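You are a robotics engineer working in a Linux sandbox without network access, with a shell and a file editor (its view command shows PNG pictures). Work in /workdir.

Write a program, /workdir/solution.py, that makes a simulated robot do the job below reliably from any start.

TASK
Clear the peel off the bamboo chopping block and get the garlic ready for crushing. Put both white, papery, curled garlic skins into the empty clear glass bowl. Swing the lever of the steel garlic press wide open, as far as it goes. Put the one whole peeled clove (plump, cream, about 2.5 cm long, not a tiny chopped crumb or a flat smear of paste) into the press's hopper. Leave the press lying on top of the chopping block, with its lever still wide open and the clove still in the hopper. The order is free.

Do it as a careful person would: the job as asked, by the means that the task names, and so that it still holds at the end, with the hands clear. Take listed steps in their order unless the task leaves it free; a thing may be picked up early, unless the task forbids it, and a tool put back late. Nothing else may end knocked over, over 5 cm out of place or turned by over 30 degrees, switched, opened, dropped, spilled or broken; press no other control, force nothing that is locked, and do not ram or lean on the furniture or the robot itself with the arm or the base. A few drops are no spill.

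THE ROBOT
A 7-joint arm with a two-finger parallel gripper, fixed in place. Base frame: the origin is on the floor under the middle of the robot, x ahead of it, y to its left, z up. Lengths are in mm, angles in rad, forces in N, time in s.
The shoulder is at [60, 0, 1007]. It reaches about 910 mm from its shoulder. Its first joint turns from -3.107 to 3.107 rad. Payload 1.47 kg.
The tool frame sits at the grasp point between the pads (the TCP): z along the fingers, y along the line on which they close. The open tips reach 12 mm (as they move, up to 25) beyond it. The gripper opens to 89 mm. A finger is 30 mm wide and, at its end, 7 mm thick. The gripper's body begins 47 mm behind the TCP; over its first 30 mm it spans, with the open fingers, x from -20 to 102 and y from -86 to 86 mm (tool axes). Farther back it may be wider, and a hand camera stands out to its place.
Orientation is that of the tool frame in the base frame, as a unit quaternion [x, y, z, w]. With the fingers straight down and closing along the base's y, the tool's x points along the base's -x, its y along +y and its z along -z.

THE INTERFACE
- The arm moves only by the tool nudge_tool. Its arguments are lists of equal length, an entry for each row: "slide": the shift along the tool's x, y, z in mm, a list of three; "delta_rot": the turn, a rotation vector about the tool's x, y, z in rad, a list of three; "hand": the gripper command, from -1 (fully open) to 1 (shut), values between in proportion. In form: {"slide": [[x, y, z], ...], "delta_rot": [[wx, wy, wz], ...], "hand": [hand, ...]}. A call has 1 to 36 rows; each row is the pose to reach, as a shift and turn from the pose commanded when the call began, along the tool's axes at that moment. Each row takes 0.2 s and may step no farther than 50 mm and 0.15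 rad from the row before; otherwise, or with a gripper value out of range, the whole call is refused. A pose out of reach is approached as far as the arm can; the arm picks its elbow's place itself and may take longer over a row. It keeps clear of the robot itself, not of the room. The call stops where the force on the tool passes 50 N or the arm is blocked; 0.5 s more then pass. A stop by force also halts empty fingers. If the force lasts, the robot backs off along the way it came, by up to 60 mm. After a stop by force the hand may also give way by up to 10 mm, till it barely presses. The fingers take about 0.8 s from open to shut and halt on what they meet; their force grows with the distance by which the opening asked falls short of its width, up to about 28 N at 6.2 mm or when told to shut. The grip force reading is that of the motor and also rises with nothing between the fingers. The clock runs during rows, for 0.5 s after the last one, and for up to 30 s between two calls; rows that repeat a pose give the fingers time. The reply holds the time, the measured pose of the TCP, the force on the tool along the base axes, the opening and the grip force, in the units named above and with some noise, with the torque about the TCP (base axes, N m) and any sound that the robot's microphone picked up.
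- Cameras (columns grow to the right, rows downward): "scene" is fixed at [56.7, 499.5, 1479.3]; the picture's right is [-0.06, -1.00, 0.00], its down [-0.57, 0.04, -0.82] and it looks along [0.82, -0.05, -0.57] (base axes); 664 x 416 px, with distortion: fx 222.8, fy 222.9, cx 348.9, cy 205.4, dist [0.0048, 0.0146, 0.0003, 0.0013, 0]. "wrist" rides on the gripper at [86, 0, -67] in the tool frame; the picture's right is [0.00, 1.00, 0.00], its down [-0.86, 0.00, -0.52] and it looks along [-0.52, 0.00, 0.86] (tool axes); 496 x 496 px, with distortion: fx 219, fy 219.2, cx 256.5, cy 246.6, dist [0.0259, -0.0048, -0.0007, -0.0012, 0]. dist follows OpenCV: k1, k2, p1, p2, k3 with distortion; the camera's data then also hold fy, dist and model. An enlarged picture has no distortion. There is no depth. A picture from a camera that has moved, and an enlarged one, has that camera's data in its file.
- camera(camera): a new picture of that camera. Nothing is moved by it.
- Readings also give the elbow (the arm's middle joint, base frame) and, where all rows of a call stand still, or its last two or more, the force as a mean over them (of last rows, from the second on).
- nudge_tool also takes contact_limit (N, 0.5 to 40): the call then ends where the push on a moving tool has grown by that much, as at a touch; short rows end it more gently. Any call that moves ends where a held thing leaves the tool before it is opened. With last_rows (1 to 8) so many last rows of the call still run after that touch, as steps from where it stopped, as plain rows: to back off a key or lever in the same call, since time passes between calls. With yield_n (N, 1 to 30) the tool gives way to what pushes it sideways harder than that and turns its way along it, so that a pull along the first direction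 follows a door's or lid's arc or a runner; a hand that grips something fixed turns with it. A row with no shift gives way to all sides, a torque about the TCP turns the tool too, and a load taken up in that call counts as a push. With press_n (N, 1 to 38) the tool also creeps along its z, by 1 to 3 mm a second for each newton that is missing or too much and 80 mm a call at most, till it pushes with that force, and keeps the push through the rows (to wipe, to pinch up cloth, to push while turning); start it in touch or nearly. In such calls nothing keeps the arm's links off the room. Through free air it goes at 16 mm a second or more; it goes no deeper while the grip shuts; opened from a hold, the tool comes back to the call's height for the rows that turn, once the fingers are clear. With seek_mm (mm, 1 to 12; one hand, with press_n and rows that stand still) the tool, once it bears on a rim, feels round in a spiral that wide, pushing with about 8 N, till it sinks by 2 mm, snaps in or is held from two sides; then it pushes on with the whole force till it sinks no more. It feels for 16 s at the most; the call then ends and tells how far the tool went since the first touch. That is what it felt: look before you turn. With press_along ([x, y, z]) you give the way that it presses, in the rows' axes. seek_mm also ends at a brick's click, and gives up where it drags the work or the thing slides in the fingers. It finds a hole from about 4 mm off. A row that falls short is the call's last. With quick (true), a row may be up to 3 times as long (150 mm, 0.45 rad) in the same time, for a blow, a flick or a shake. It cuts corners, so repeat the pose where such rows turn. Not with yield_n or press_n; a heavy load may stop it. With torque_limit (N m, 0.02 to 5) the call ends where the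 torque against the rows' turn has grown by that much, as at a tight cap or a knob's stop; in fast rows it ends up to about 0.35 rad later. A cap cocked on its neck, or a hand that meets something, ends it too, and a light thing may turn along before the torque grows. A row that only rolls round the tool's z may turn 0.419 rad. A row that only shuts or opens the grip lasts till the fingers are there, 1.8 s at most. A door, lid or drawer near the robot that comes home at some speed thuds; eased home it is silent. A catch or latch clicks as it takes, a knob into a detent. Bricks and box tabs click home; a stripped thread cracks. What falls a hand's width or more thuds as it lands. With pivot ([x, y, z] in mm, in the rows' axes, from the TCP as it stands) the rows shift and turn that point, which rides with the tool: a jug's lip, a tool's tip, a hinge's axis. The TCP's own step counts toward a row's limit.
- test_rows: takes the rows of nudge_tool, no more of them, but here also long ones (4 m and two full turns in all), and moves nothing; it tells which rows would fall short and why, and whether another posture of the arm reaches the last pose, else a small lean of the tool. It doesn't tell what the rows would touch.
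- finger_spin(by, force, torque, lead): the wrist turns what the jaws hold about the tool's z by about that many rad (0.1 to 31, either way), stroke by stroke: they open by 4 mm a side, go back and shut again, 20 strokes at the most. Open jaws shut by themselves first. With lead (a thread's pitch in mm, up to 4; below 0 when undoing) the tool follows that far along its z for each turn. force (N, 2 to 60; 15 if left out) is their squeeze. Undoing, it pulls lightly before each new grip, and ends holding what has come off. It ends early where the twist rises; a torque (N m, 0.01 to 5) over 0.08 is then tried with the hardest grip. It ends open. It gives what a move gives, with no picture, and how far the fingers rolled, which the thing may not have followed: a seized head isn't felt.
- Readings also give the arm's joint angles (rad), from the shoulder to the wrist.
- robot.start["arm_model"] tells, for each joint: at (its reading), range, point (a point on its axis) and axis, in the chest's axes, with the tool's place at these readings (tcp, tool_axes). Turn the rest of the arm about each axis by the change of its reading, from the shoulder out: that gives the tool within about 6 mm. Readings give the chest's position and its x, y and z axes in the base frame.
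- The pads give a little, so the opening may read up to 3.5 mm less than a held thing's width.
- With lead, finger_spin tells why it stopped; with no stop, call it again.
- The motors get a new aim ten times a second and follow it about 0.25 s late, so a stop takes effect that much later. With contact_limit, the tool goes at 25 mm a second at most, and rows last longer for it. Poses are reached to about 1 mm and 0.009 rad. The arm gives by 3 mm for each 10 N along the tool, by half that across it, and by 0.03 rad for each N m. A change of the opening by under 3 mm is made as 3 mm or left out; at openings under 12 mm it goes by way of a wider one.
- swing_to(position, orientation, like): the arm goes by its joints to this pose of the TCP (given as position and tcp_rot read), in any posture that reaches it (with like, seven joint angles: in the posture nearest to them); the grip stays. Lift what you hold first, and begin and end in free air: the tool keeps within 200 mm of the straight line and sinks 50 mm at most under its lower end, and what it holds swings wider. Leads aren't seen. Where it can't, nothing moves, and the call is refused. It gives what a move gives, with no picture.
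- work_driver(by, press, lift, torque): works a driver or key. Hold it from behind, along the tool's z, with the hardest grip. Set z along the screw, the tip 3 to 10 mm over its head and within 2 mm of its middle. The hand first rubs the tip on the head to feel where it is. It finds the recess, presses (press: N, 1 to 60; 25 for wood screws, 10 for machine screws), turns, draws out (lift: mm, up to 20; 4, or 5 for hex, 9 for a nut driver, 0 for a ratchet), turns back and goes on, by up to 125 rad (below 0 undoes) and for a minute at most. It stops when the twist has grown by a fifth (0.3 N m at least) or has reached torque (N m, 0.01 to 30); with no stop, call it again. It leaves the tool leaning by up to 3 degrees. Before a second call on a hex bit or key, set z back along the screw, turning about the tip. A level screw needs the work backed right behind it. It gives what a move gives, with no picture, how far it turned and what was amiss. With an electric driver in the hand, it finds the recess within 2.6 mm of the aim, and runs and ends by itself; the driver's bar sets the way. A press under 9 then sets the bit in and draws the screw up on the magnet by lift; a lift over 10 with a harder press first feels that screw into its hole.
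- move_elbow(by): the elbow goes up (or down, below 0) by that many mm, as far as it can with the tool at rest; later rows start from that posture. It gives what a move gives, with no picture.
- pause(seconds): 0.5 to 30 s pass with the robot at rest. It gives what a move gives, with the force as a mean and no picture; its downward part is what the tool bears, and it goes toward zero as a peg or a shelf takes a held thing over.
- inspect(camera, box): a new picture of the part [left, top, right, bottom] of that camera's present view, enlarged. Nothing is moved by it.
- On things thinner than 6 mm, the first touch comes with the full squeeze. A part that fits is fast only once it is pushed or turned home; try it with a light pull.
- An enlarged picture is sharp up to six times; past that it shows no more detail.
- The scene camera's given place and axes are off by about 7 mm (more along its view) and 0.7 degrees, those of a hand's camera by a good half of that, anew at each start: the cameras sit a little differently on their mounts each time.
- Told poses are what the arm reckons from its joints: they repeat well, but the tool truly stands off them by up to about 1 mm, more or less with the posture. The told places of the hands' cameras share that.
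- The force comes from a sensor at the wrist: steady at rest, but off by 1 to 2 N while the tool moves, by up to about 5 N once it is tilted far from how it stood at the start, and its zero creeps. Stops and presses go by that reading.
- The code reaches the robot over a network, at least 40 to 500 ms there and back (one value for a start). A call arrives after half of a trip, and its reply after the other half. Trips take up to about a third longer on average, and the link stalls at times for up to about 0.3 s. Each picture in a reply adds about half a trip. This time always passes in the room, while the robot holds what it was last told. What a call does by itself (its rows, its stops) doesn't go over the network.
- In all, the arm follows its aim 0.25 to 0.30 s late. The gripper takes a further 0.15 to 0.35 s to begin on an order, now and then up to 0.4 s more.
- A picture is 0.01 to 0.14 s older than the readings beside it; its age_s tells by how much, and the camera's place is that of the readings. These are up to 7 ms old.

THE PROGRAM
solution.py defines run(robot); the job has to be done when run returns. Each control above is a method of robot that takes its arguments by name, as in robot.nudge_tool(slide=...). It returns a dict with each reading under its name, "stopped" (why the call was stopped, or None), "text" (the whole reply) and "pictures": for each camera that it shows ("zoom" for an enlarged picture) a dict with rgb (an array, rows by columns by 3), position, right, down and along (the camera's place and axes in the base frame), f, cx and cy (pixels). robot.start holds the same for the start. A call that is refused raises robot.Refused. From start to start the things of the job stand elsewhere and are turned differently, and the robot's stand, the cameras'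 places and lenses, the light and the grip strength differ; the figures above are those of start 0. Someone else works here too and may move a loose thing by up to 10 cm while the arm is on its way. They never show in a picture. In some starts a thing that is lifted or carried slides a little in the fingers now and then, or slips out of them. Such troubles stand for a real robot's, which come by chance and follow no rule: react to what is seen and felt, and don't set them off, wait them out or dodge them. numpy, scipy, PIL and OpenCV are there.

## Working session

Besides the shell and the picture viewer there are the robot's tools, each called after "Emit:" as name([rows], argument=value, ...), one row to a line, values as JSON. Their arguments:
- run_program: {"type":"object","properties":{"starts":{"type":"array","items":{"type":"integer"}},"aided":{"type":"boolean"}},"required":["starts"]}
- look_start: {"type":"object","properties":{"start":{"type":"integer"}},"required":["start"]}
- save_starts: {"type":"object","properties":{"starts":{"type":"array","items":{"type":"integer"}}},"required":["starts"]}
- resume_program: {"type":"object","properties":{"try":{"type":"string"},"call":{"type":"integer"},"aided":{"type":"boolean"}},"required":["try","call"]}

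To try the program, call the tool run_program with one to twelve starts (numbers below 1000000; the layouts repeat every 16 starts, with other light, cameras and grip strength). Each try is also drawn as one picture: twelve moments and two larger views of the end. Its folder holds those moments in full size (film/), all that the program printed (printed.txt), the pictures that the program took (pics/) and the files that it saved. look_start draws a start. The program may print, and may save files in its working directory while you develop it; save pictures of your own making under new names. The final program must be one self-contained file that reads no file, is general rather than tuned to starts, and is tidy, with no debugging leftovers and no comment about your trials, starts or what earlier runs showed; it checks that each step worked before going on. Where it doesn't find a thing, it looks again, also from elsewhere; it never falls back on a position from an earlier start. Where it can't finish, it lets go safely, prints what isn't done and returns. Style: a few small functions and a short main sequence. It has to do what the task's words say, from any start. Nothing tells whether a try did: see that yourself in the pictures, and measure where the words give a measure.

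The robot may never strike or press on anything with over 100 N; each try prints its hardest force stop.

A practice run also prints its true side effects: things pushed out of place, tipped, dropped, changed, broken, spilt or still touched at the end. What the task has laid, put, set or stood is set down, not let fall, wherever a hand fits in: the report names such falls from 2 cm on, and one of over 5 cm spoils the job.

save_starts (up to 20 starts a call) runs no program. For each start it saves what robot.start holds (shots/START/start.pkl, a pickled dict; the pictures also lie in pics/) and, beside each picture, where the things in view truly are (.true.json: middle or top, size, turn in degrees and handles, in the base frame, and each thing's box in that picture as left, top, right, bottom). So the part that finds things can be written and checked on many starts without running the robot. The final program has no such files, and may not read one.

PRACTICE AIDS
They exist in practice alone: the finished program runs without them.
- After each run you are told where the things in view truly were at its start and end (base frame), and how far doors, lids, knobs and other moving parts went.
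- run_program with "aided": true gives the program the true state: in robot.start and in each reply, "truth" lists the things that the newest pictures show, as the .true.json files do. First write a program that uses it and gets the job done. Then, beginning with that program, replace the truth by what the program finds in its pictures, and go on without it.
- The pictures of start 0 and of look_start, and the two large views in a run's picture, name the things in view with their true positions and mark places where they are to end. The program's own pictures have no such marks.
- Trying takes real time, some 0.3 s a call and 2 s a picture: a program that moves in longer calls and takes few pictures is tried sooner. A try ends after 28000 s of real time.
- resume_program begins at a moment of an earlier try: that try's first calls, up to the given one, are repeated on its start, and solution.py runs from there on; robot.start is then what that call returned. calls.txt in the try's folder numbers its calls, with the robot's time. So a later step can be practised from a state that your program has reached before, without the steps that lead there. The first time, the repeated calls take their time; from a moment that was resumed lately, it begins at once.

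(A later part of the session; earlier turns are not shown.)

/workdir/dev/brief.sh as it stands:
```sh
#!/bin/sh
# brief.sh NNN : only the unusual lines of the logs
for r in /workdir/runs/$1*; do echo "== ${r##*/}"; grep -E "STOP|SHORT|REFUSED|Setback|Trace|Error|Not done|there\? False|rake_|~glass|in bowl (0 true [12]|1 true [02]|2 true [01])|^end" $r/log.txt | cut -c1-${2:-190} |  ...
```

Emit:
run_program(starts=[2000,2001,2002,2003,2004,2005,2006,2007,2008,2009,2010,2011], aided=true)

```text
start 2000: the program ran to its end; ended at 318 s after 192 calls; force stops 0; side effects: none; picture: runs/034_start2000/film.png
truly, at the start (base frame, mm): garlic skin middle [738.0, 218.0, 929.0], turned 116.0 degrees; glass scraps bowl middle [709.0, -84.0, 913.0], turned -90.0 degrees; garlic skin middle [574.0, 294.0, 931.0], turned 179.0 degrees; garlic press lever middle [563.0, -265.0, 916.0], turned to -0.0 degrees (shut 0.0, open 140.0); peeled garlic clove middle [618.0, 274.0, 930.0], turned -90.0 degrees; garlic press hopper top [613.0, -237.0, 884.0], turned -151.0 degrees; garlic press middle [558.0, -268.0, 901.0], turned -151.0 degrees; chopping block top top [618.0, 274.0, 923.0], turned -90.0 degrees; garlic paste middle [472.0, 213.0, 925.0]; garlic paste middle [489.0, 251.0, 925.0]; garlic paste middle [460.0, 281.0, 924.0]
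truly, at the end (base frame, mm): garlic skin middle [693.0, -82.0, 891.0], turned 178.0 degrees; glass scraps bowl middle [709.0, -84.0, 913.0], turned -90.0 degrees; garlic skin middle [729.0, -84.0, 893.0], turned 180.0 degrees; garlic press lever middle [562.0, 39.0, 1012.0], turned to 140.0 degrees (shut 0.0, open 140.0); peeled garlic clove middle [554.0, 129.0, 933.0], turned -57.0 degrees; garlic press hopper top [553.0, 127.0, 927.0], turned 96.0 degrees; garlic press middle [547.0, 190.0, 944.0], turned 96.0 degrees; chopping block top top [618.0, 274.0, 923.0], turned -90.0 degrees; crumb of garlic middle [502.0, 168.0, 925.0], turned -90.0 degrees; crumb of garlic middle [478.0, 193.0, 925.0], turned -90.0 degrees; garlic paste middle [472.0, 213.0, 925.0]; garlic paste middle [489.0, 251.0, 925.0]; garlic paste middle [460.0, 281.0, 924.0]; crumb of garlic middle [516.0, 298.0, 926.0], turned -90.0 degrees; crumb of garlic middle [504.0, 314.0, 925.0], turned -90.0 degrees; crumb of garlic middle [516.0, 333.0, 927.0], turned -90.0 degrees
truly, parts that move: garlic press lever turns from 0 (shut) to 140 (open) degrees: -0 at the start, -0 to 140 on the way, 140 at the end; top utensil unit drawer slides from 0 (shut) to 475 (open) mm: 0 at the start, 0 to 0 on the way, 0 at the end; dial turns from 0 (shut) to 355 (open) degrees: 0 at the start, 0 to 0 on the way, 0 at the end; second utensil unit drawer slides from 0 (shut) to 475 (open) mm: 0 at the start, 0 to 0 on the way, 0 at the end
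Setback: what was carried slipped out.
Done: both skins in the bowl, the press on the block, the lever wide open, the clove in the hopper.
end 314s, 41 pictures, elbow (1101.8, 206.0) q [1.2 1.1 0.7 2.3 1.4 2.4 2.1] swings 31 108s

start 2001: the program ran to its end; ended at 261 s after 146 calls; force stops 0; side effects: none; picture: runs/034_start2001/film.png
truly, at the start (base frame, mm): garlic skin middle [523.0, 136.0, 929.0], turned 40.0 degrees; glass scraps bowl middle [603.0, -27.0, 913.0], turned 114.0 degrees; garlic skin middle [583.0, 365.0, 931.0], turned 172.0 degrees; garlic press lever middle [518.0, -187.0, 916.0], turned to -0.0 degrees (shut 0.0, open 140.0); peeled garlic clove middle [518.0, 324.0, 930.0], turned -90.0 degrees; garlic press hopper top [461.0, -195.0, 885.0], turned 8.0 degrees; garlic press middle [523.0, -187.0, 901.0], turned 8.0 degrees; chopping block top top [518.0, 324.0, 923.0], turned -90.0 degrees; crumb of garlic middle [378.0, 243.0, 925.0], turned -90.0 degrees; garlic paste middle [372.0, 263.0, 925.0]
truly, at the end (base frame, mm): garlic skin middle [624.0, -27.0, 891.0], turned 12.0 degrees; glass scraps bowl middle [603.0, -27.0, 913.0], turned 114.0 degrees; garlic skin middle [591.0, -26.0, 893.0], turned -174.0 degrees; garlic press lever middle [444.0, 87.0, 1012.0], turned to 140.0 degrees (shut 0.0, open 140.0); peeled garlic clove middle [449.0, 169.0, 936.0], turned -23.0 degrees; garlic press hopper top [447.0, 176.0, 927.0], turned 88.0 degrees; garlic press middle [449.0, 239.0, 944.0], turned 88.0 degrees; chopping block top top [518.0, 324.0, 923.0], turned -90.0 degrees; crumb of garlic middle [402.0, 218.0, 925.0], turned -90.0 degrees; crumb of garlic middle [378.0, 243.0, 925.0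], turned -90.0 degrees; garlic paste middle [372.0, 263.0, 925.0]; garlic paste middle [389.0, 302.0, 925.0]; garlic paste middle [360.0, 331.0, 924.0]; crumb of garlic middle [416.0, 348.0, 926.0], turned -90.0 degrees; crumb of garlic middle [404.0, 364.0, 925.0], turned -90.0 degrees; crumb of garlic middle [416.0, 383.0, 927.0], turned -90.0 degrees
truly, parts that move: garlic press lever turns from 0 (shut) to 140 (open) degrees: -0 at the start, -0 to 140 on the way, 140 at the end; front right zone key slides from 0 (shut) to 2 (open) mm: -0 at the start, -0 to -0 on the way, -0 at the end; back right zone key slides from 0 (shut) to 2 (open) mm: -0 at the start, -0 to -0 on the way, -0 at the end; dial turns from 0 (shut) to 355 (open) degrees: 0 at the start, 0 to 0 on the way, 0 at the end
Done: both skins in the bowl, the press on the block, the lever wide open, the clove in the hopper.
end 248s, 31 pictures, elbow (1127.0, 176.1) q [1.3 1.  1.5 2.4 0.6 2.2 2.3] swings 22 87s

start 2002: the program ran to its end; ended at 262 s after 148 calls; force stops 0; side effects: none; picture: runs/034_start2002/film.png
truly, at the start (base frame, mm): garlic skin middle [627.0, 50.0, 929.0], turned -98.0 degrees; glass scraps bowl middle [532.0, -163.0, 913.0], turned 114.0 degrees; garlic skin middle [613.0, 132.0, 931.0], turned -180.0 degrees; garlic press lever middle [351.0, -219.0, 916.0], turned to -0.0 degrees (shut 0.0, open 140.0); peeled garlic clove middle [467.0, 224.0, 930.0], turned -90.0 degrees; garlic press hopper top [325.0, -270.0, 885.0], turned 62.0 degrees; garlic press middle [354.0, -214.0, 901.0], turned 62.0 degrees; chopping block top top [468.0, 224.0, 923.0], turned -90.0 degrees; crumb of garlic middle [328.0, 143.0, 925.0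], turned -90.0 degrees; garlic paste middle [322.0, 163.0, 925.0]; garlic paste middle [339.0, 202.0, 925.0]
truly, at the end (base frame, mm): glass scraps bowl middle [532.0, -163.0, 913.0], turned 114.0 degrees; garlic skin middle [551.0, -170.0, 893.0], turned 170.0 degrees; garlic press lever middle [371.0, 426.0, 1012.0], turned to 140.0 degrees (shut 0.0, open 140.0); peeled garlic clove middle [435.0, 372.0, 933.0], turned 10.0 degrees; garlic press hopper top [438.0, 369.0, 927.0], turned -40.0 degrees; garlic press middle [486.0, 329.0, 944.0], turned -40.0 degrees; chopping block top top [468.0, 224.0, 923.0], turned -90.0 degrees; crumb of garlic middle [366.0, 283.0, 927.0], turned -90.0 degrees; crumb of garlic middle [354.0, 264.0, 925.0], turned -90.0 degrees; crumb of garlic middle [366.0, 248.0, 926.0], turned -90.0 degrees; garlic paste middle [310.0, 231.0, 924.0]; garlic paste middle [339.0, 202.0, 925.0]; garlic paste middle [322.0, 163.0, 925.0]; bamboo chopping block middle [468.0, 224.0, 901.0], turned -90.0 degrees; hob power key middle [395.0, 595.0, 885.0], slid to -0.0 (shut 0.0, open 2.0); minus key middle [435.0, 595.0, 885.0], slid to -0.0 (shut 0.0, open 2.0)
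truly, parts that move: garlic press lever turns from 0 (shut) to 140 (open) degrees: -0 at the start, -0 to 140 on the way, 140 at the end; plus key slides from 0 (shut) to 2 (open) mm: -0 at the start, -0 to -0 on the way, -0 at the end; minus key slides from 0 (shut) to 2 (open) mm: -0 at the start, -0 to -0 on the way, -0 at the end; front right zone key slides from 0 (shut) to 2 (open) mm: -0 at the start, -0 to -0 on the way, -0 at the end; hob power key slides from 0 (shut) to 2 (open) mm: -0 at the start, -0 to -0 on the way, -0 at the end; top utensil unit drawer slides from 0 (shut) to 475 (open) mm: 0 at the start, 0 to 0 on the way, 0 at the end
Done: both skins in the bowl, the press on the block, the lever wide open, the clove in the hopper.
end 258s, 32 pictures, elbow (1103.9, 341.1) q [1.6 1.2 1.8 2.5 1.5 2.4 2.1] swings 22 83s

start 2003: the program ran to its end; ended at 288 s after 157 calls; force stops 0; side effects: none; picture: runs/034_start2003/film.png
truly, at the start (base frame, mm): garlic skin middle [674.0, 280.0, 929.0], turned 65.0 degrees; glass scraps bowl middle [627.0, -132.0, 913.0], turned 85.0 degrees; garlic skin middle [560.0, 233.0, 931.0], turned -16.0 degrees; garlic press lever middle [441.0, -182.0, 916.0], turned to -0.0 degrees (shut 0.0, open 140.0); peeled garlic clove middle [517.0, 224.0, 930.0], turned -90.0 degrees; garlic press hopper top [498.0, -186.0, 885.0], turned 176.0 degrees; garlic press middle [435.0, -182.0, 901.0], turned 176.0 degrees; chopping block top top [518.0, 224.0, 923.0], turned -90.0 degrees; crumb of garlic middle [415.0, 283.0, 927.0], turned -90.0 degrees; crumb of garlic middle [404.0, 264.0, 925.0], turned -90.0 degrees; crumb of garlic middle [416.0, 248.0, 926.0], turned -90.0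 degrees; garlic paste middle [360.0, 231.0, 924.0]; garlic paste middle [389.0, 202.0, 925.0]; garlic paste middle [372.0, 163.0, 925.0]; crumb of garlic middle [378.0, 143.0, 925.0], turned -90.0 degrees; crumb of garlic middle [402.0, 118.0, 925.0], turned -90.0 degrees
truly, at the end (base frame, mm): garlic skin middle [649.0, -137.0, 892.0], turned 11.0 degrees; glass scraps bowl middle [627.0, -132.0, 913.0], turned 85.0 degrees; garlic skin middle [612.0, -129.0, 893.0], turned -3.0 degrees; garlic press lever middle [420.0, 425.0, 1012.0], turned to 140.0 degrees (shut 0.0, open 140.0); peeled garlic clove middle [486.0, 365.0, 933.0], turned -54.0 degrees; garlic press hopper top [483.0, 363.0, 927.0], turned -44.0 degrees; garlic press middle [528.0, 319.0, 944.0], turned -44.0 degrees; chopping block top top [518.0, 224.0, 923.0], turned -90.0 degrees; crumb of garlic middle [416.0, 283.0, 927.0], turned -90.0 degrees; crumb of garlic middle [404.0, 264.0, 925.0], turned -90.0 degrees; crumb of garlic middle [416.0, 248.0, 926.0], turned -90.0 degrees; garlic paste middle [360.0, 231.0, 924.0]; garlic paste middle [389.0, 202.0, 925.0]; garlic paste middle [372.0, 163.0, 925.0]; bamboo chopping block middle [518.0, 224.0, 901.0], turned -90.0 degrees; hob power key middle [445.0, 595.0, 885.0], slid to -0.0 (shut 0.0, open 2.0)
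truly, parts that move: garlic press lever turns from 0 (shut) to 140 (open) degrees: -0 at the start, -0 to 140 on the way, 140 at the end; salt mill top turns from 0 (shut) to 360 (open) degrees: 0 at the start, 0 to 0 on the way, 0 at the end; top utensil unit drawer slides from 0 (shut) to 475 (open) mm: 0 at the start, 0 to 0 on the way, 0 at the end; minus key slides from 0 (shut) to 2 (open) mm: -0 at the start, -0 to -0 on the way, -0 at the end; hob power key slides from 0 (shut) to 2 (open) mm: -0 at the start, -0 to -0 on the way, -0 at the end; plus key slides from 0 (shut) to 2 (open) mm: -0 at the start, -0 to -0 on the way, -0 at the end; front right zone key slides from 0 (shut) to 2 (open) mm: -0 at the start, -0 to -0 on the way, -0 at the end
Done: both skins in the bowl, the press on the block, the lever wide open, the clove in the hopper.
end 284s, 33 pictures, elbow (1098.1, 343.0) q [1.4 1.1 0.7 2.4 1.4 2.3 2.1] swings 24 92s

start 2004: the program ran to its end; ended at 298 s after 145 calls; force stops 0; side effects: none; picture: runs/034_start2004/film.png
truly, at the start (base frame, mm): garlic skin middle [576.0, 123.0, 929.0], turned -41.0 degrees; glass scraps bowl middle [536.0, -205.0, 913.0], turned 70.0 degrees; garlic skin middle [426.0, 36.0, 931.0], turned 40.0 degrees; garlic press lever middle [366.0, -301.0, 916.0], turned to -0.0 degrees (shut 0.0, open 140.0); peeled garlic clove middle [467.0, 124.0, 930.0], turned -90.0 degrees; garlic press hopper top [364.0, -243.0, 885.0], turned -89.0 degrees; garlic press middle [366.0, -306.0, 901.0], turned -89.0 degrees; chopping block top top [468.0, 124.0, 923.0], turned -90.0 degrees; garlic paste middle [310.0, 131.0, 924.0]; garlic paste middle [339.0, 102.0, 925.0];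 crumb of garlic middle [354.0, 164.0, 925.0], turned -90.0 degrees; garlic paste middle [322.0, 63.0, 925.0]; crumb of garlic middle [366.0, 148.0, 926.0], turned -90.0 degrees; crumb of garlic middle [365.0, 183.0, 927.0], turned -90.0 degrees; crumb of garlic middle [328.0, 43.0, 925.0], turned -90.0 degrees; bamboo chopping block middle [468.0, 124.0, 901.0], turned -90.0 degrees
truly, at the end (base frame, mm): garlic skin middle [522.0, -199.0, 891.0], turned -5.0 degrees; glass scraps bowl middle [536.0, -205.0, 913.0], turned 70.0 degrees; garlic skin middle [555.0, -213.0, 893.0], turned -36.0 degrees; garlic press lever middle [325.0, 307.0, 1012.0], turned to 140.0 degrees (shut 0.0, open 140.0); peeled garlic clove middle [408.0, 266.0, 933.0], turned 13.0 degrees; garlic press hopper top [401.0, 262.0, 927.0], turned -31.0 degrees; garlic press middle [455.0, 229.0, 944.0], turned -31.0 degrees; chopping block top top [468.0, 124.0, 923.0], turned -90.0 degrees; crumb of garlic middle [354.0, 164.0, 925.0], turned -90.0 degrees; crumb of garlic middle [366.0, 183.0, 927.0], turned -90.0 degrees; garlic paste middle [310.0, 131.0, 924.0]; crumb of garlic middle [366.0, 148.0, 926.0], turned -90.0 degrees; garlic paste middle [339.0, 102.0, 925.0]; garlic paste middle [322.0, 63.0, 925.0]; crumb of garlic middle [328.0, 43.0, 925.0], turned -90.0 degrees; crumb of garlic middle [351.0, 18.0, 925.0], turned -90.0 degrees
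truly, parts that move: garlic press lever turns from 0 (shut) to 140 (open) degrees: -0 at the start, -0 to 140 on the way, 140 at the end; hob power key slides from 0 (shut) to 2 (open) mm: -0 at the start, -0 to -0 on the way, -0 at the end; minus key slides from 0 (shut) to 2 (open) mm: -0 at the start, -0 to -0 on the way, -0 at the end
Done: both skins in the bowl, the press on the block, the lever wide open, the clove in the hopper.
end 283s, 31 pictures, elbow (1111.0, 338.0) q [1.  1.3 1.  2.5 1.1 2.3 2.3] swings 22 96s

start 2005: the program ran to its end; ended at 339 s after 174 calls; force stops 0; side effects: none; picture: runs/034_start2005/film.png
truly, at the start (base frame, mm): garlic skin middle [645.0, 269.0, 929.0], turned -99.0 degrees; glass scraps bowl middle [631.0, -16.0, 913.0], turned 39.0 degrees; garlic skin middle [446.0, 177.0, 931.0], turned 130.0 degrees; garlic press lever middle [422.0, -163.0, 916.0], turned to -0.0 degrees (shut 0.0, open 140.0); peeled garlic clove middle [568.0, 324.0, 930.0], turned -90.0 degrees; garlic press hopper top [429.0, -106.0, 885.0], turned -98.0 degrees; garlic press middle [421.0, -168.0, 901.0], turned -98.0 degrees; chopping block top top [568.0, 324.0, 923.0], turned -90.0 degrees; garlic paste middle [422.0, 263.0, 925.0]; garlic paste middle [410.0, 331.0, 924.0]; crumb of garlic middle [428.0, 243.0, 925.0], turned -90.0 degrees; garlic paste middle [439.0, 301.0, 925.0]; crumb of garlic middle [466.0, 348.0, 926.0], turned -90.0 degrees; crumb of garlic middle [454.0, 364.0, 925.0], turned -90.0 degrees; crumb of garlic middle [465.0, 383.0, 927.0], turned -90.0 degrees; bamboo chopping block middle [568.0, 324.0, 901.0], turned -90.0 degrees
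truly, at the end (base frame, mm): garlic skin middle [647.0, -16.0, 891.0], turned -172.0 degrees; glass scraps bowl middle [631.0, -16.0, 913.0], turned 39.0 degrees; garlic skin middle [620.0, -16.0, 893.0], turned -173.0 degrees; garlic press lever middle [514.0, 88.0, 1012.0], turned to 140.0 degrees (shut 0.0, open 140.0); peeled garlic clove middle [509.0, 176.0, 935.0], turned -96.0 degrees; garlic press hopper top [508.0, 176.0, 927.0], turned 94.0 degrees; garlic press middle [503.0, 239.0, 944.0], turned 94.0 degrees; chopping block top top [568.0, 324.0, 923.0], turned -90.0 degrees; crumb of garlic middle [452.0, 218.0, 925.0], turned -90.0 degrees; crumb of garlic middle [428.0, 243.0, 925.0], turned -90.0 degrees; garlic paste middle [422.0, 263.0, 925.0]; garlic paste middle [439.0, 301.0, 925.0]; garlic paste middle [410.0, 331.0, 924.0]; crumb of garlic middle [466.0, 348.0, 926.0], turned -90.0 degrees; crumb of garlic middle [454.0, 364.0, 925.0], turned -90.0 degrees; crumb of garlic middle [466.0, 383.0, 927.0], turned -90.0 degrees
truly, parts that move: garlic press lever turns from 0 (shut) to 140 (open) degrees: -0 at the start, -0 to 140 on the way, 140 at the end
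Setback: the press is no longer where it was.
Done: both skins in the bowl, the press on the block, the lever wide open, the clove in the hopper.
end 324s, 36 pictures, elbow (1105.2, 185.8) q [1.3 1.1 0.9 2.5 1.3 2.3 2.2] swings 28 123s

start 2006: the program ran to its end; ended at 290 s after 150 calls; force stops 0; side effects: none; picture: runs/034_start2006/film.png
truly, at the start (base frame, mm): garlic skin middle [535.0, 63.0, 929.0], turned -13.0 degrees; glass scraps bowl middle [566.0, -281.0, 913.0], turned -179.0 degrees; garlic skin middle [664.0, -18.0, 931.0], turned 52.0 degrees; garlic press lever middle [407.0, -327.0, 916.0], turned to -0.0 degrees (shut 0.0, open 140.0); peeled garlic clove middle [517.0, 174.0, 930.0], turned -90.0 degrees; garlic press hopper top [423.0, -272.0, 885.0], turned -107.0 degrees; garlic press middle [405.0, -333.0, 901.0], turned -107.0 degrees; chopping block top top [518.0, 174.0, 923.0], turned -90.0 degrees; crumb of garlic middle [378.0, 93.0, 925.0], turned -90.0 degrees; garlic paste middle [372.0, 113.0, 925.0]
truly, at the end (base frame, mm): garlic skin middle [582.0, -293.0, 891.0], turned -6.0 degrees; glass scraps bowl middle [566.0, -281.0, 913.0], turned -179.0 degrees; garlic skin middle [554.0, -273.0, 893.0], turned -23.0 degrees; garlic press lever middle [612.0, -14.0, 1012.0], turned to 140.0 degrees (shut 0.0, open 140.0); peeled garlic clove middle [612.0, 74.0, 935.0], turned 49.0 degrees; garlic press hopper top [607.0, 74.0, 927.0], turned 94.0 degrees; garlic press middle [602.0, 137.0, 944.0], turned 94.0 degrees; chopping block top top [518.0, 174.0, 923.0], turned -90.0 degrees; crumb of garlic middle [402.0, 68.0, 925.0], turned -90.0 degrees; crumb of garlic middle [378.0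, 93.0, 925.0], turned -90.0 degrees; garlic paste middle [372.0, 113.0, 925.0]; garlic paste middle [389.0, 152.0, 925.0]; crumb of garlic middle [416.0, 198.0, 926.0], turned -90.0 degrees; bamboo chopping block middle [518.0, 174.0, 901.0], turned -90.0 degrees; crumb of garlic middle [404.0, 214.0, 925.0], turned -90.0 degrees; garlic paste middle [360.0, 181.0, 924.0]
truly, parts that move: garlic press lever turns from 0 (shut) to 140 (open) degrees: -0 at the start, -0 to 140 on the way, 140 at the end; plus key slides from 0 (shut) to 2 (open) mm: -0 at the start, -0 to -0 on the way, -0 at the end; minus key slides from 0 (shut) to 2 (open) mm: -0 at the start, -0 to -0 on the way, -0 at the end; hob power key slides from 0 (shut) to 2 (open) mm: -0 at the start, -0 to -0 on the way, -0 at the end; top utensil unit drawer slides from 0 (shut) to 475 (open) mm: 0 at the start, 0 to 0 on the way, 0 at the end; dial turns from 0 (shut) to 355 (open) degrees: 0 at the start, 0 to 0 on the way, 0 at the end; second utensil unit drawer slides from 0 (shut) to 475 (open) mm: 0 at the start, 0 to 0 on the way, 0 at the end
Done: both skins in the bowl, the press on the block, the lever wide open, the clove in the hopper.
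end 285s, 32 pictures, elbow (1095.1, 233.8) q [1.2 1.1 0.7 2.4 1.4 2.3 2. ] swings 22 91s

start 2007: the program ran to its end; ended at 317 s after 146 calls; force stops 0; side effects: none; picture: runs/034_start2007/film.png
truly, at the start (base frame, mm): garlic skin middle [637.0, 218.0, 929.0], turned 59.0 degrees; glass scraps bowl middle [597.0, -72.0, 913.0], turned -62.0 degrees; garlic skin middle [559.0, 306.0, 931.0], turned -125.0 degrees; garlic press lever middle [445.0, -243.0, 916.0], turned to -0.0 degrees (shut 0.0, open 140.0); peeled garlic clove middle [518.0, 274.0, 930.0], turned -90.0 degrees; garlic press hopper top [390.0, -261.0, 885.0], turned 18.0 degrees; garlic press middle [450.0, -242.0, 901.0], turned 18.0 degrees; chopping block top top [518.0, 274.0, 923.0], turned -90.0 degrees; crumb of garlic middle [402.0, 168.0, 925.0], turned -90.0 degrees; crumb of garlic middle [378.0, 193.0, 925.0], turned -90.0 degrees; garlic paste middle [372.0, 213.0, 925.0]
truly, at the end (base frame, mm): garlic skin middle [607.0, -61.0, 891.0], turned -39.0 degrees; glass scraps bowl middle [597.0, -72.0, 913.0], turned -62.0 degrees; garlic skin middle [583.0, -68.0, 893.0], turned 178.0 degrees; garlic press lever middle [346.0, 482.0, 1012.0], turned to 140.0 degrees (shut 0.0, open 140.0); peeled garlic clove middle [412.0, 435.0, 935.0], turned 88.0 degrees; garlic press hopper top [418.0, 430.0, 927.0], turned -36.0 degrees; garlic press middle [469.0, 393.0, 944.0], turned -36.0 degrees; chopping block top top [518.0, 274.0, 923.0], turned -90.0 degrees; garlic paste middle [360.0, 281.0, 924.0]; crumb of garlic middle [404.0, 314.0, 925.0], turned -90.0 degrees; crumb of garlic middle [416.0, 333.0, 927.0], turned -90.0 degrees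; crumb of garlic middle [416.0, 298.0, 926.0], turned -90.0 degrees; garlic paste middle [389.0, 252.0, 925.0]; garlic paste middle [372.0, 213.0, 925.0]; crumb of garlic middle [402.0, 168.0, 925.0], turned -90.0 degrees; bamboo chopping block middle [518.0, 274.0, 901.0], turned -90.0 degrees
truly, parts that move: garlic press lever turns from 0 (shut) to 140 (open) degrees: -0 at the start, -0 to 140 on the way, 140 at the end; plus key slides from 0 (shut) to 2 (open) mm: -0 at the start, -0 to -0 on the way, -0 at the end; front right zone key slides from 0 (shut) to 2 (open) mm: -0 at the start, -0 to -0 on the way, -0 at the end; top utensil unit drawer slides from 0 (shut) to 475 (open) mm: 0 at the start, 0 to 0 on the way, 0 at the end; back right zone key slides from 0 (shut) to 2 (open) mm: -0 at the start, -0 to -0 on the way, -0 at the end; hob power key slides from 0 (shut) to 2 (open) mm: -0 at the start, -0 to -0 on the way, -0 at the end; minus key slides from 0 (shut) to 2 (open) mm: -0 at the start, -0 to -0 on the way, -0 at the end
Setback: what was carried slipped out.
Done: both skins in the bowl, the press on the block, the lever wide open, the clove in the hopper.
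end 312s, 31 pictures, elbow (1101.0, 339.9) q [1.6 1.1 1.  2.4 1.4 2.2 2.1] swings 22 101s

start 2008: the program ran to its end; ended at 280 s after 167 calls; force stops 0; side effects: none; picture: runs/034_start2008/film.png
truly, at the start (base frame, mm): garlic skin middle [742.0, 164.0, 929.0], turned 16.0 degrees; glass scraps bowl middle [770.0, -50.0, 913.0], turned -90.0 degrees; garlic skin middle [754.0, 128.0, 931.0], turned 110.0 degrees; garlic press lever middle [600.0, -207.0, 916.0], turned to -0.0 degrees (shut 0.0, open 140.0); peeled garlic clove middle [668.0, 274.0, 930.0], turned -90.0 degrees; garlic press hopper top [600.0, -149.0, 885.0], turned -90.0 degrees; garlic press middle [600.0, -212.0, 901.0], turned -90.0 degrees; chopping block top top [668.0, 274.0, 923.0], turned -90.0 degrees; garlic paste middle [522.0, 213.0, 925.0]
truly, at the end (base frame, mm): garlic skin middle [792.0, -49.0, 892.0], turned 14.0 degrees; glass scraps bowl middle [770.0, -50.0, 913.0], turned -90.0 degrees; garlic skin middle [760.0, -49.0, 893.0], turned -177.0 degrees; garlic press lever middle [619.0, 20.0, 1012.0], turned to 140.0 degrees (shut 0.0, open 140.0); peeled garlic clove middle [608.0, 110.0, 935.0], turned 170.0 degrees; garlic press hopper top [606.0, 108.0, 927.0], turned 98.0 degrees; garlic press middle [597.0, 170.0, 944.0], turned 98.0 degrees; chopping block top top [668.0, 274.0, 923.0], turned -90.0 degrees; crumb of garlic middle [552.0, 168.0, 925.0], turned -90.0 degrees; crumb of garlic middle [528.0, 193.0, 925.0], turned -90.0 degrees; garlic paste middle [522.0, 213.0, 925.0]; garlic paste middle [539.0, 251.0, 925.0]; garlic paste middle [510.0, 281.0, 924.0]; crumb of garlic middle [566.0, 298.0, 926.0],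 turned -90.0 degrees; crumb of garlic middle [554.0, 314.0, 925.0], turned -90.0 degrees; crumb of garlic middle [566.0, 333.0, 927.0], turned -90.0 degrees
truly, parts that move: garlic press lever turns from 0 (shut) to 140 (open) degrees: -0 at the start, -0 to 140 on the way, 140 at the end; top utensil unit drawer slides from 0 (shut) to 475 (open) mm: 0 at the start, 0 to 0 on the way, 0 at the end
Done: both skins in the bowl, the press on the block, the lever wide open, the clove in the hopper.
end 277s, 36 pictures, elbow (1091.9, 225.9) q [1.1 1.1 0.6 2.2 1.3 2.2 2. ] swings 27 99s

start 2009: the program ran to its end; ended at 280 s after 147 calls; force stops 0; side effects: none; picture: runs/034_start2009/film.png
truly, at the start (base frame, mm): garlic skin middle [460.0, -26.0, 929.0], turned 38.0 degrees; glass scraps bowl middle [620.0, -150.0, 913.0], turned -90.0 degrees; garlic skin middle [628.0, 242.0, 931.0], turned -142.0 degrees; garlic press lever middle [476.0, -215.0, 916.0], turned to -0.0 degrees (shut 0.0, open 140.0); peeled garlic clove middle [517.0, 174.0, 930.0], turned -90.0 degrees; garlic press hopper top [499.0, -162.0, 885.0], turned -113.0 degrees; garlic press middle [474.0, -220.0, 901.0], turned -113.0 degrees; chopping block top top [518.0, 174.0, 923.0], turned -90.0 degrees; garlic paste middle [372.0, 113.0, 925.0]; garlic paste middle [389.0, 152.0, 925.0]; garlic paste middle [360.0, 181.0, 924.0]; crumb of garlic middle [416.0, 198.0, 926.0], turned -90.0 degrees; crumb of garlic middle [415.0, 233.0, 927.0], turned -90.0 degrees; bamboo chopping block middle [518.0, 174.0, 901.0], turned -90.0 degrees
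truly, at the end (base frame, mm): garlic skin middle [605.0, -146.0, 891.0], turned 2.0 degrees; glass scraps bowl middle [620.0, -150.0, 913.0], turned -90.0 degrees; garlic skin middle [640.0, -156.0, 893.0], turned 176.0 degrees; garlic press lever middle [449.0, 382.0, 1012.0], turned to 140.0 degrees (shut 0.0, open 140.0); peeled garlic clove middle [505.0, 311.0, 935.0], turned -13.0 degrees; garlic press hopper top [506.0, 314.0, 927.0], turned -51.0 degrees; garlic press middle [545.0, 265.0, 944.0], turned -51.0 degrees; chopping block top top [518.0, 174.0, 923.0], turned -90.0 degrees; crumb of garlic middle [416.0, 233.0, 927.0], turned -90.0 degrees; crumb of garlic middle [404.0, 214.0, 925.0], turned -90.0 degrees; crumb of garlic middle [416.0, 198.0, 926.0], turned -90.0 degrees; garlic paste middle [360.0, 181.0, 924.0]; garlic paste middle [389.0, 152.0, 925.0]; garlic paste middle [372.0, 113.0, 925.0]; bamboo chopping block middle [518.0, 174.0, 901.0], turned -90.0 degrees; crumb of garlic middle [402.0, 68.0, 925.0], turned -90.0 degrees
truly, parts that move: garlic press lever turns from 0 (shut) to 140 (open) degrees: -0 at the start, -0 to 140 on the way, 140 at the end; hob power key slides from 0 (shut) to 2 (open) mm: -0 at the start, -0 to -0 on the way, -0 at the end; minus key slides from 0 (shut) to 2 (open) mm: -0 at the start, -0 to -0 on the way, -0 at the end; plus key slides from 0 (shut) to 2 (open) mm: -0 at the start, -0 to -0 on the way, -0 at the end; front right zone key slides from 0 (shut) to 2 (open) mm: -0 at the start, -0 to -0 on the way, -0 at the end; back right zone key slides from 0 (shut) to 2 (open) mm: -0 at the start, -0 to -0 on the way, -0 at the end
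Done: both skins in the bowl, the press on the block, the lever wide open, the clove in the hopper.
end 275s, 31 pictures, elbow (1094.8, 343.1) q [1.4 1.1 0.5 2.4 1.3 2.2 2.1] swings 22 87s

start 2010: the program ran to its end; ended at 371 s after 173 calls; force stops 1, the hardest at 50 N; side effects: none; picture: runs/034_start2010/film.png
truly, at the start (base frame, mm): garlic skin middle [495.0, 187.0, 929.0], turned 110.0 degrees; glass scraps bowl middle [559.0, -265.0, 913.0], turned 165.0 degrees; garlic skin middle [618.0, 182.0, 931.0], turned 145.0 degrees; garlic press lever middle [376.0, -197.0, 916.0], turned to -0.0 degrees (shut 0.0, open 140.0); peeled garlic clove middle [467.0, 124.0, 930.0], turned -90.0 degrees; garlic press hopper top [419.0, -158.0, 885.0], turned -138.0 degrees; garlic press middle [372.0, -200.0, 901.0], turned -138.0 degrees; chopping block top top [468.0, 124.0, 923.0], turned -90.0 degrees; crumb of garlic middle [351.0, 18.0, 925.0], turned -90.0 degrees; crumb of garlic middle [328.0, 43.0, 925.0], turned -90.0 degrees; garlic paste middle [322.0, 63.0, 925.0]; garlic paste middle [339.0, 102.0, 925.0]; garlic paste middle [310.0, 131.0, 924.0]; crumb of garlic middle [366.0, 148.0, 926.0], turned -90.0 degrees; crumb of garlic middle [354.0, 164.0, 925.0], turned -90.0 degrees; bamboo chopping block middle [468.0, 124.0, 901.0], turned -90.0 degrees
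truly, at the end (base frame, mm): glass scraps bowl middle [559.0, -265.0, 913.0], turned 165.0 degrees; garlic press lever middle [298.0, 312.0, 1012.0], turned to 140.0 degrees (shut 0.0, open 140.0); peeled garlic clove middle [380.0, 273.0, 933.0], turned 112.0 degrees; garlic press hopper top [378.0, 274.0, 927.0], turned -25.0 degrees; garlic press middle [435.0, 247.0, 944.0], turned -25.0 degrees; chopping block top top [468.0, 124.0, 923.0], turned -90.0 degrees; garlic paste middle [310.0, 131.0, 924.0]; crumb of garlic middle [354.0, 164.0, 925.0], turned -90.0 degrees; crumb of garlic middle [366.0, 183.0, 927.0], turned -90.0 degrees; crumb of garlic middle [366.0, 148.0, 926.0], turned -90.0 degrees; garlic paste middle [339.0, 102.0, 925.0]; garlic paste middle [322.0, 63.0, 925.0]; crumb of garlic middle [328.0, 43.0, 925.0], turned -90.0 degrees; crumb of garlic middle [351.0, 18.0, 925.0], turned -90.0 degrees; bamboo chopping block middle [468.0, 124.0, 901.0], turned -90.0 degrees; hob power key middle [395.0, 495.0, 885.0], slid to -0.0 (shut 0.0, open 2.0)
truly, parts that move: garlic press lever turns from 0 (shut) to 140 (open) degrees: -0 at the start, -0 to 140 on the way, 140 at the end; hob power key slides from 0 (shut) to 2 (open) mm: -0 at the start, -0 to -0 on the way, -0 at the end; salt mill top turns from 0 (shut) to 360 (open) degrees: 0 at the start, 0 to 0 on the way, 0 at the end; top utensil unit drawer slides from 0 (shut) to 475 (open) mm: 0 at the start, 0 to 0 on the way, 0 at the end; minus key slides from 0 (shut) to 2 (open) mm: -0 at the start, -0 to -0 on the way, -0 at the end
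Setback: what was carried slipped out.
Done: both skins in the bowl, the press on the block, the lever wide open, the clove in the hopper.
end 365s, 36 pictures, elbow (1120.0, 335.0) q [1.  1.3 1.  2.5 1.1 2.2 2.3] swings 26 124s

start 2011: the program ran to its end; ended at 299 s after 148 calls; force stops 0; side effects: none; picture: runs/034_start2011/film.png
truly, at the start (base frame, mm): garlic skin middle [563.0, 246.0, 929.0], turned 161.0 degrees; glass scraps bowl middle [652.0, -240.0, 913.0], turned -124.0 degrees; garlic skin middle [479.0, 128.0, 931.0], turned -49.0 degrees; garlic press lever middle [461.0, -351.0, 916.0], turned to -0.0 degrees (shut 0.0, open 140.0); peeled garlic clove middle [567.0, 174.0, 930.0], turned -90.0 degrees; garlic press hopper top [474.0, -295.0, 885.0], turned -103.0 degrees; garlic press middle [460.0, -356.0, 901.0], turned -103.0 degrees; chopping block top top [568.0, 174.0, 923.0], turned -90.0 degrees
truly, at the end (base frame, mm): garlic skin middle [663.0, -245.0, 891.0], turned 168.0 degrees; glass scraps bowl middle [652.0, -240.0, 913.0], turned -124.0 degrees; garlic skin middle [635.0, -234.0, 893.0], turned -14.0 degrees; garlic press lever middle [495.0, -42.0, 1012.0], turned to 140.0 degrees (shut 0.0, open 140.0); peeled garlic clove middle [501.0, 46.0, 933.0], turned 89.0 degrees; garlic press hopper top [497.0, 46.0, 927.0], turned 89.0 degrees; garlic press middle [498.0, 109.0, 944.0], turned 89.0 degrees; chopping block top top [568.0, 174.0, 923.0], turned -90.0 degrees; crumb of garlic middle [428.0, 93.0, 925.0], turned -90.0 degrees; garlic paste middle [422.0, 113.0, 925.0]; crumb of garlic middle [452.0, 68.0, 925.0], turned -90.0 degrees; garlic paste middle [439.0, 151.0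, 925.0]; garlic paste middle [410.0, 181.0, 924.0]; crumb of garlic middle [466.0, 198.0, 926.0], turned -90.0 degrees; crumb of garlic middle [454.0, 214.0, 925.0], turned -90.0 degrees; crumb of garlic middle [465.0, 233.0, 927.0], turned -90.0 degrees
truly, parts that move: garlic press lever turns from 0 (shut) to 140 (open) degrees: -0 at the start, -0 to 140 on the way, 140 at the end; dial turns from 0 (shut) to 355 (open) degrees: 0 at the start, 0 to 0 on the way, 0 at the end; top utensil unit drawer slides from 0 (shut) to 475 (open) mm: 0 at the start, 0 to 0 on the way, 0 at the end
Done: both skins in the bowl, the press on the block, the lever wide open, the clove in the hopper.
end 294s, 31 pictures, elbow (1152.2, 205.1) q [1.6 1.  1.9 2.4 0.6 2.3 2.2] swings 23 100s
```

```bash
cd /workdir && dev/brief.sh 034
```

```text
== 034_start2000
[106s #66] rake_closer
      STOP row 3: the held thing left the tool; the commande [688. 208. 948.] 19.9 1.9
      STOP row 2: the held thing left the tool; the commande [688. 208. 961.] 16.1 0.1
Setback: what was carried slipped out.
end 314s, 41 pictures, elbow (1101.8, 206.0) q [1.2 1.1 0.7 2.3 1.4 2.4 2.1] swings 31 108s
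== 034_start2001
      REFUSED swing_to it found no way there; nothing moved
end 248s, 31 pictures, elbow (1127.0, 176.1) q [1.3 1.  1.5 2.4 0.6 2.2 2.3] swings 22 87s
== 034_start2002
   in bowl 2 true 1
      REFUSED swing_to it found no way there; nothing moved
      REFUSED swing_to it found no way there; nothing moved
end 258s, 32 pictures, elbow (1103.9, 341.1) q [1.6 1.2 1.8 2.5 1.5 2.4 2.1] swings 22 83s
== 034_start2003
      REFUSED swing_to it found no way there; nothing moved
      STOP row 14: the held thing left the tool; the command [ 497.  351. 1101.] 0.0 16.9
end 284s, 33 pictures, elbow (1098.1, 343.0) q [1.4 1.1 0.7 2.4 1.4 2.3 2.1] swings 24 92s
== 034_start2004
      REFUSED swing_to it found no way there; nothing moved
end 283s, 31 pictures, elbow (1111.0, 338.0) q [1.  1.3 1.  2.5 1.1 2.3 2.3] swings 22 96s
== 034_start2005
   there? False 0.14 [ 3.75 12.75  0.    0.03] err [-37.4  20.4] 1.6deg true lever -0.0 tilt 0
Setback: the press is no longer where it was.
end 324s, 36 pictures, elbow (1105.2, 185.8) q [1.3 1.1 0.9 2.5 1.3 2.3 2.2] swings 28 123s
== 034_start2006
   there? False 0.59 [-5.75  3.5   0.   -0.02] [-6.   1.8]
      REFUSED swing_to it found no way there; nothing moved
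end 285s, 32 pictures, elbow (1095.1, 233.8) q [1.2 1.1 0.7 2.4 1.4 2.3 2. ] swings 22 91s
== 034_start2007
      STOP row 5: the held thing left the tool; the commande [610. -73. 938.] 16.3 0.1
Setback: what was carried slipped out.
      REFUSED swing_to it found no way there; nothing moved
end 312s, 31 pictures, elbow (1101.0, 339.9) q [1.6 1.1 1.  2.4 1.4 2.2 2.1] swings 22 101s
== 034_start2008
[55s #37] rake_closer
end 277s, 36 pictures, elbow (1091.9, 225.9) q [1.1 1.1 0.6 2.2 1.3 2.2 2. ] swings 27 99s
== 034_start2009
      REFUSED swing_to it found no way there; nothing moved
end 275s, 31 pictures, elbow (1094.8, 343.1) q [1.4 1.1 0.5 2.4 1.3 2.2 2.1] swings 22 87s
== 034_start2010
      STOP row 3: the held thing left the tool; the commande [496. 189. 950.] 17.2 1.2
      STOP row 2: the force on the tool passed its limit at  [497. 190. 956.] 10.4 0.2
Setback: what was carried slipped out.
      REFUSED swing_to it found no way there; nothing moved
end 365s, 36 pictures, elbow (1120.0, 335.0) q [1.  1.3 1.  2.5 1.1 2.2 2.3] swings 26 124s
== 034_start2011
end 294s, 31 pictures, elbow (1152.2, 205.1) q [1.6 1.  1.9 2.4 0.6 2.3 2.2] swings 23 100s
```

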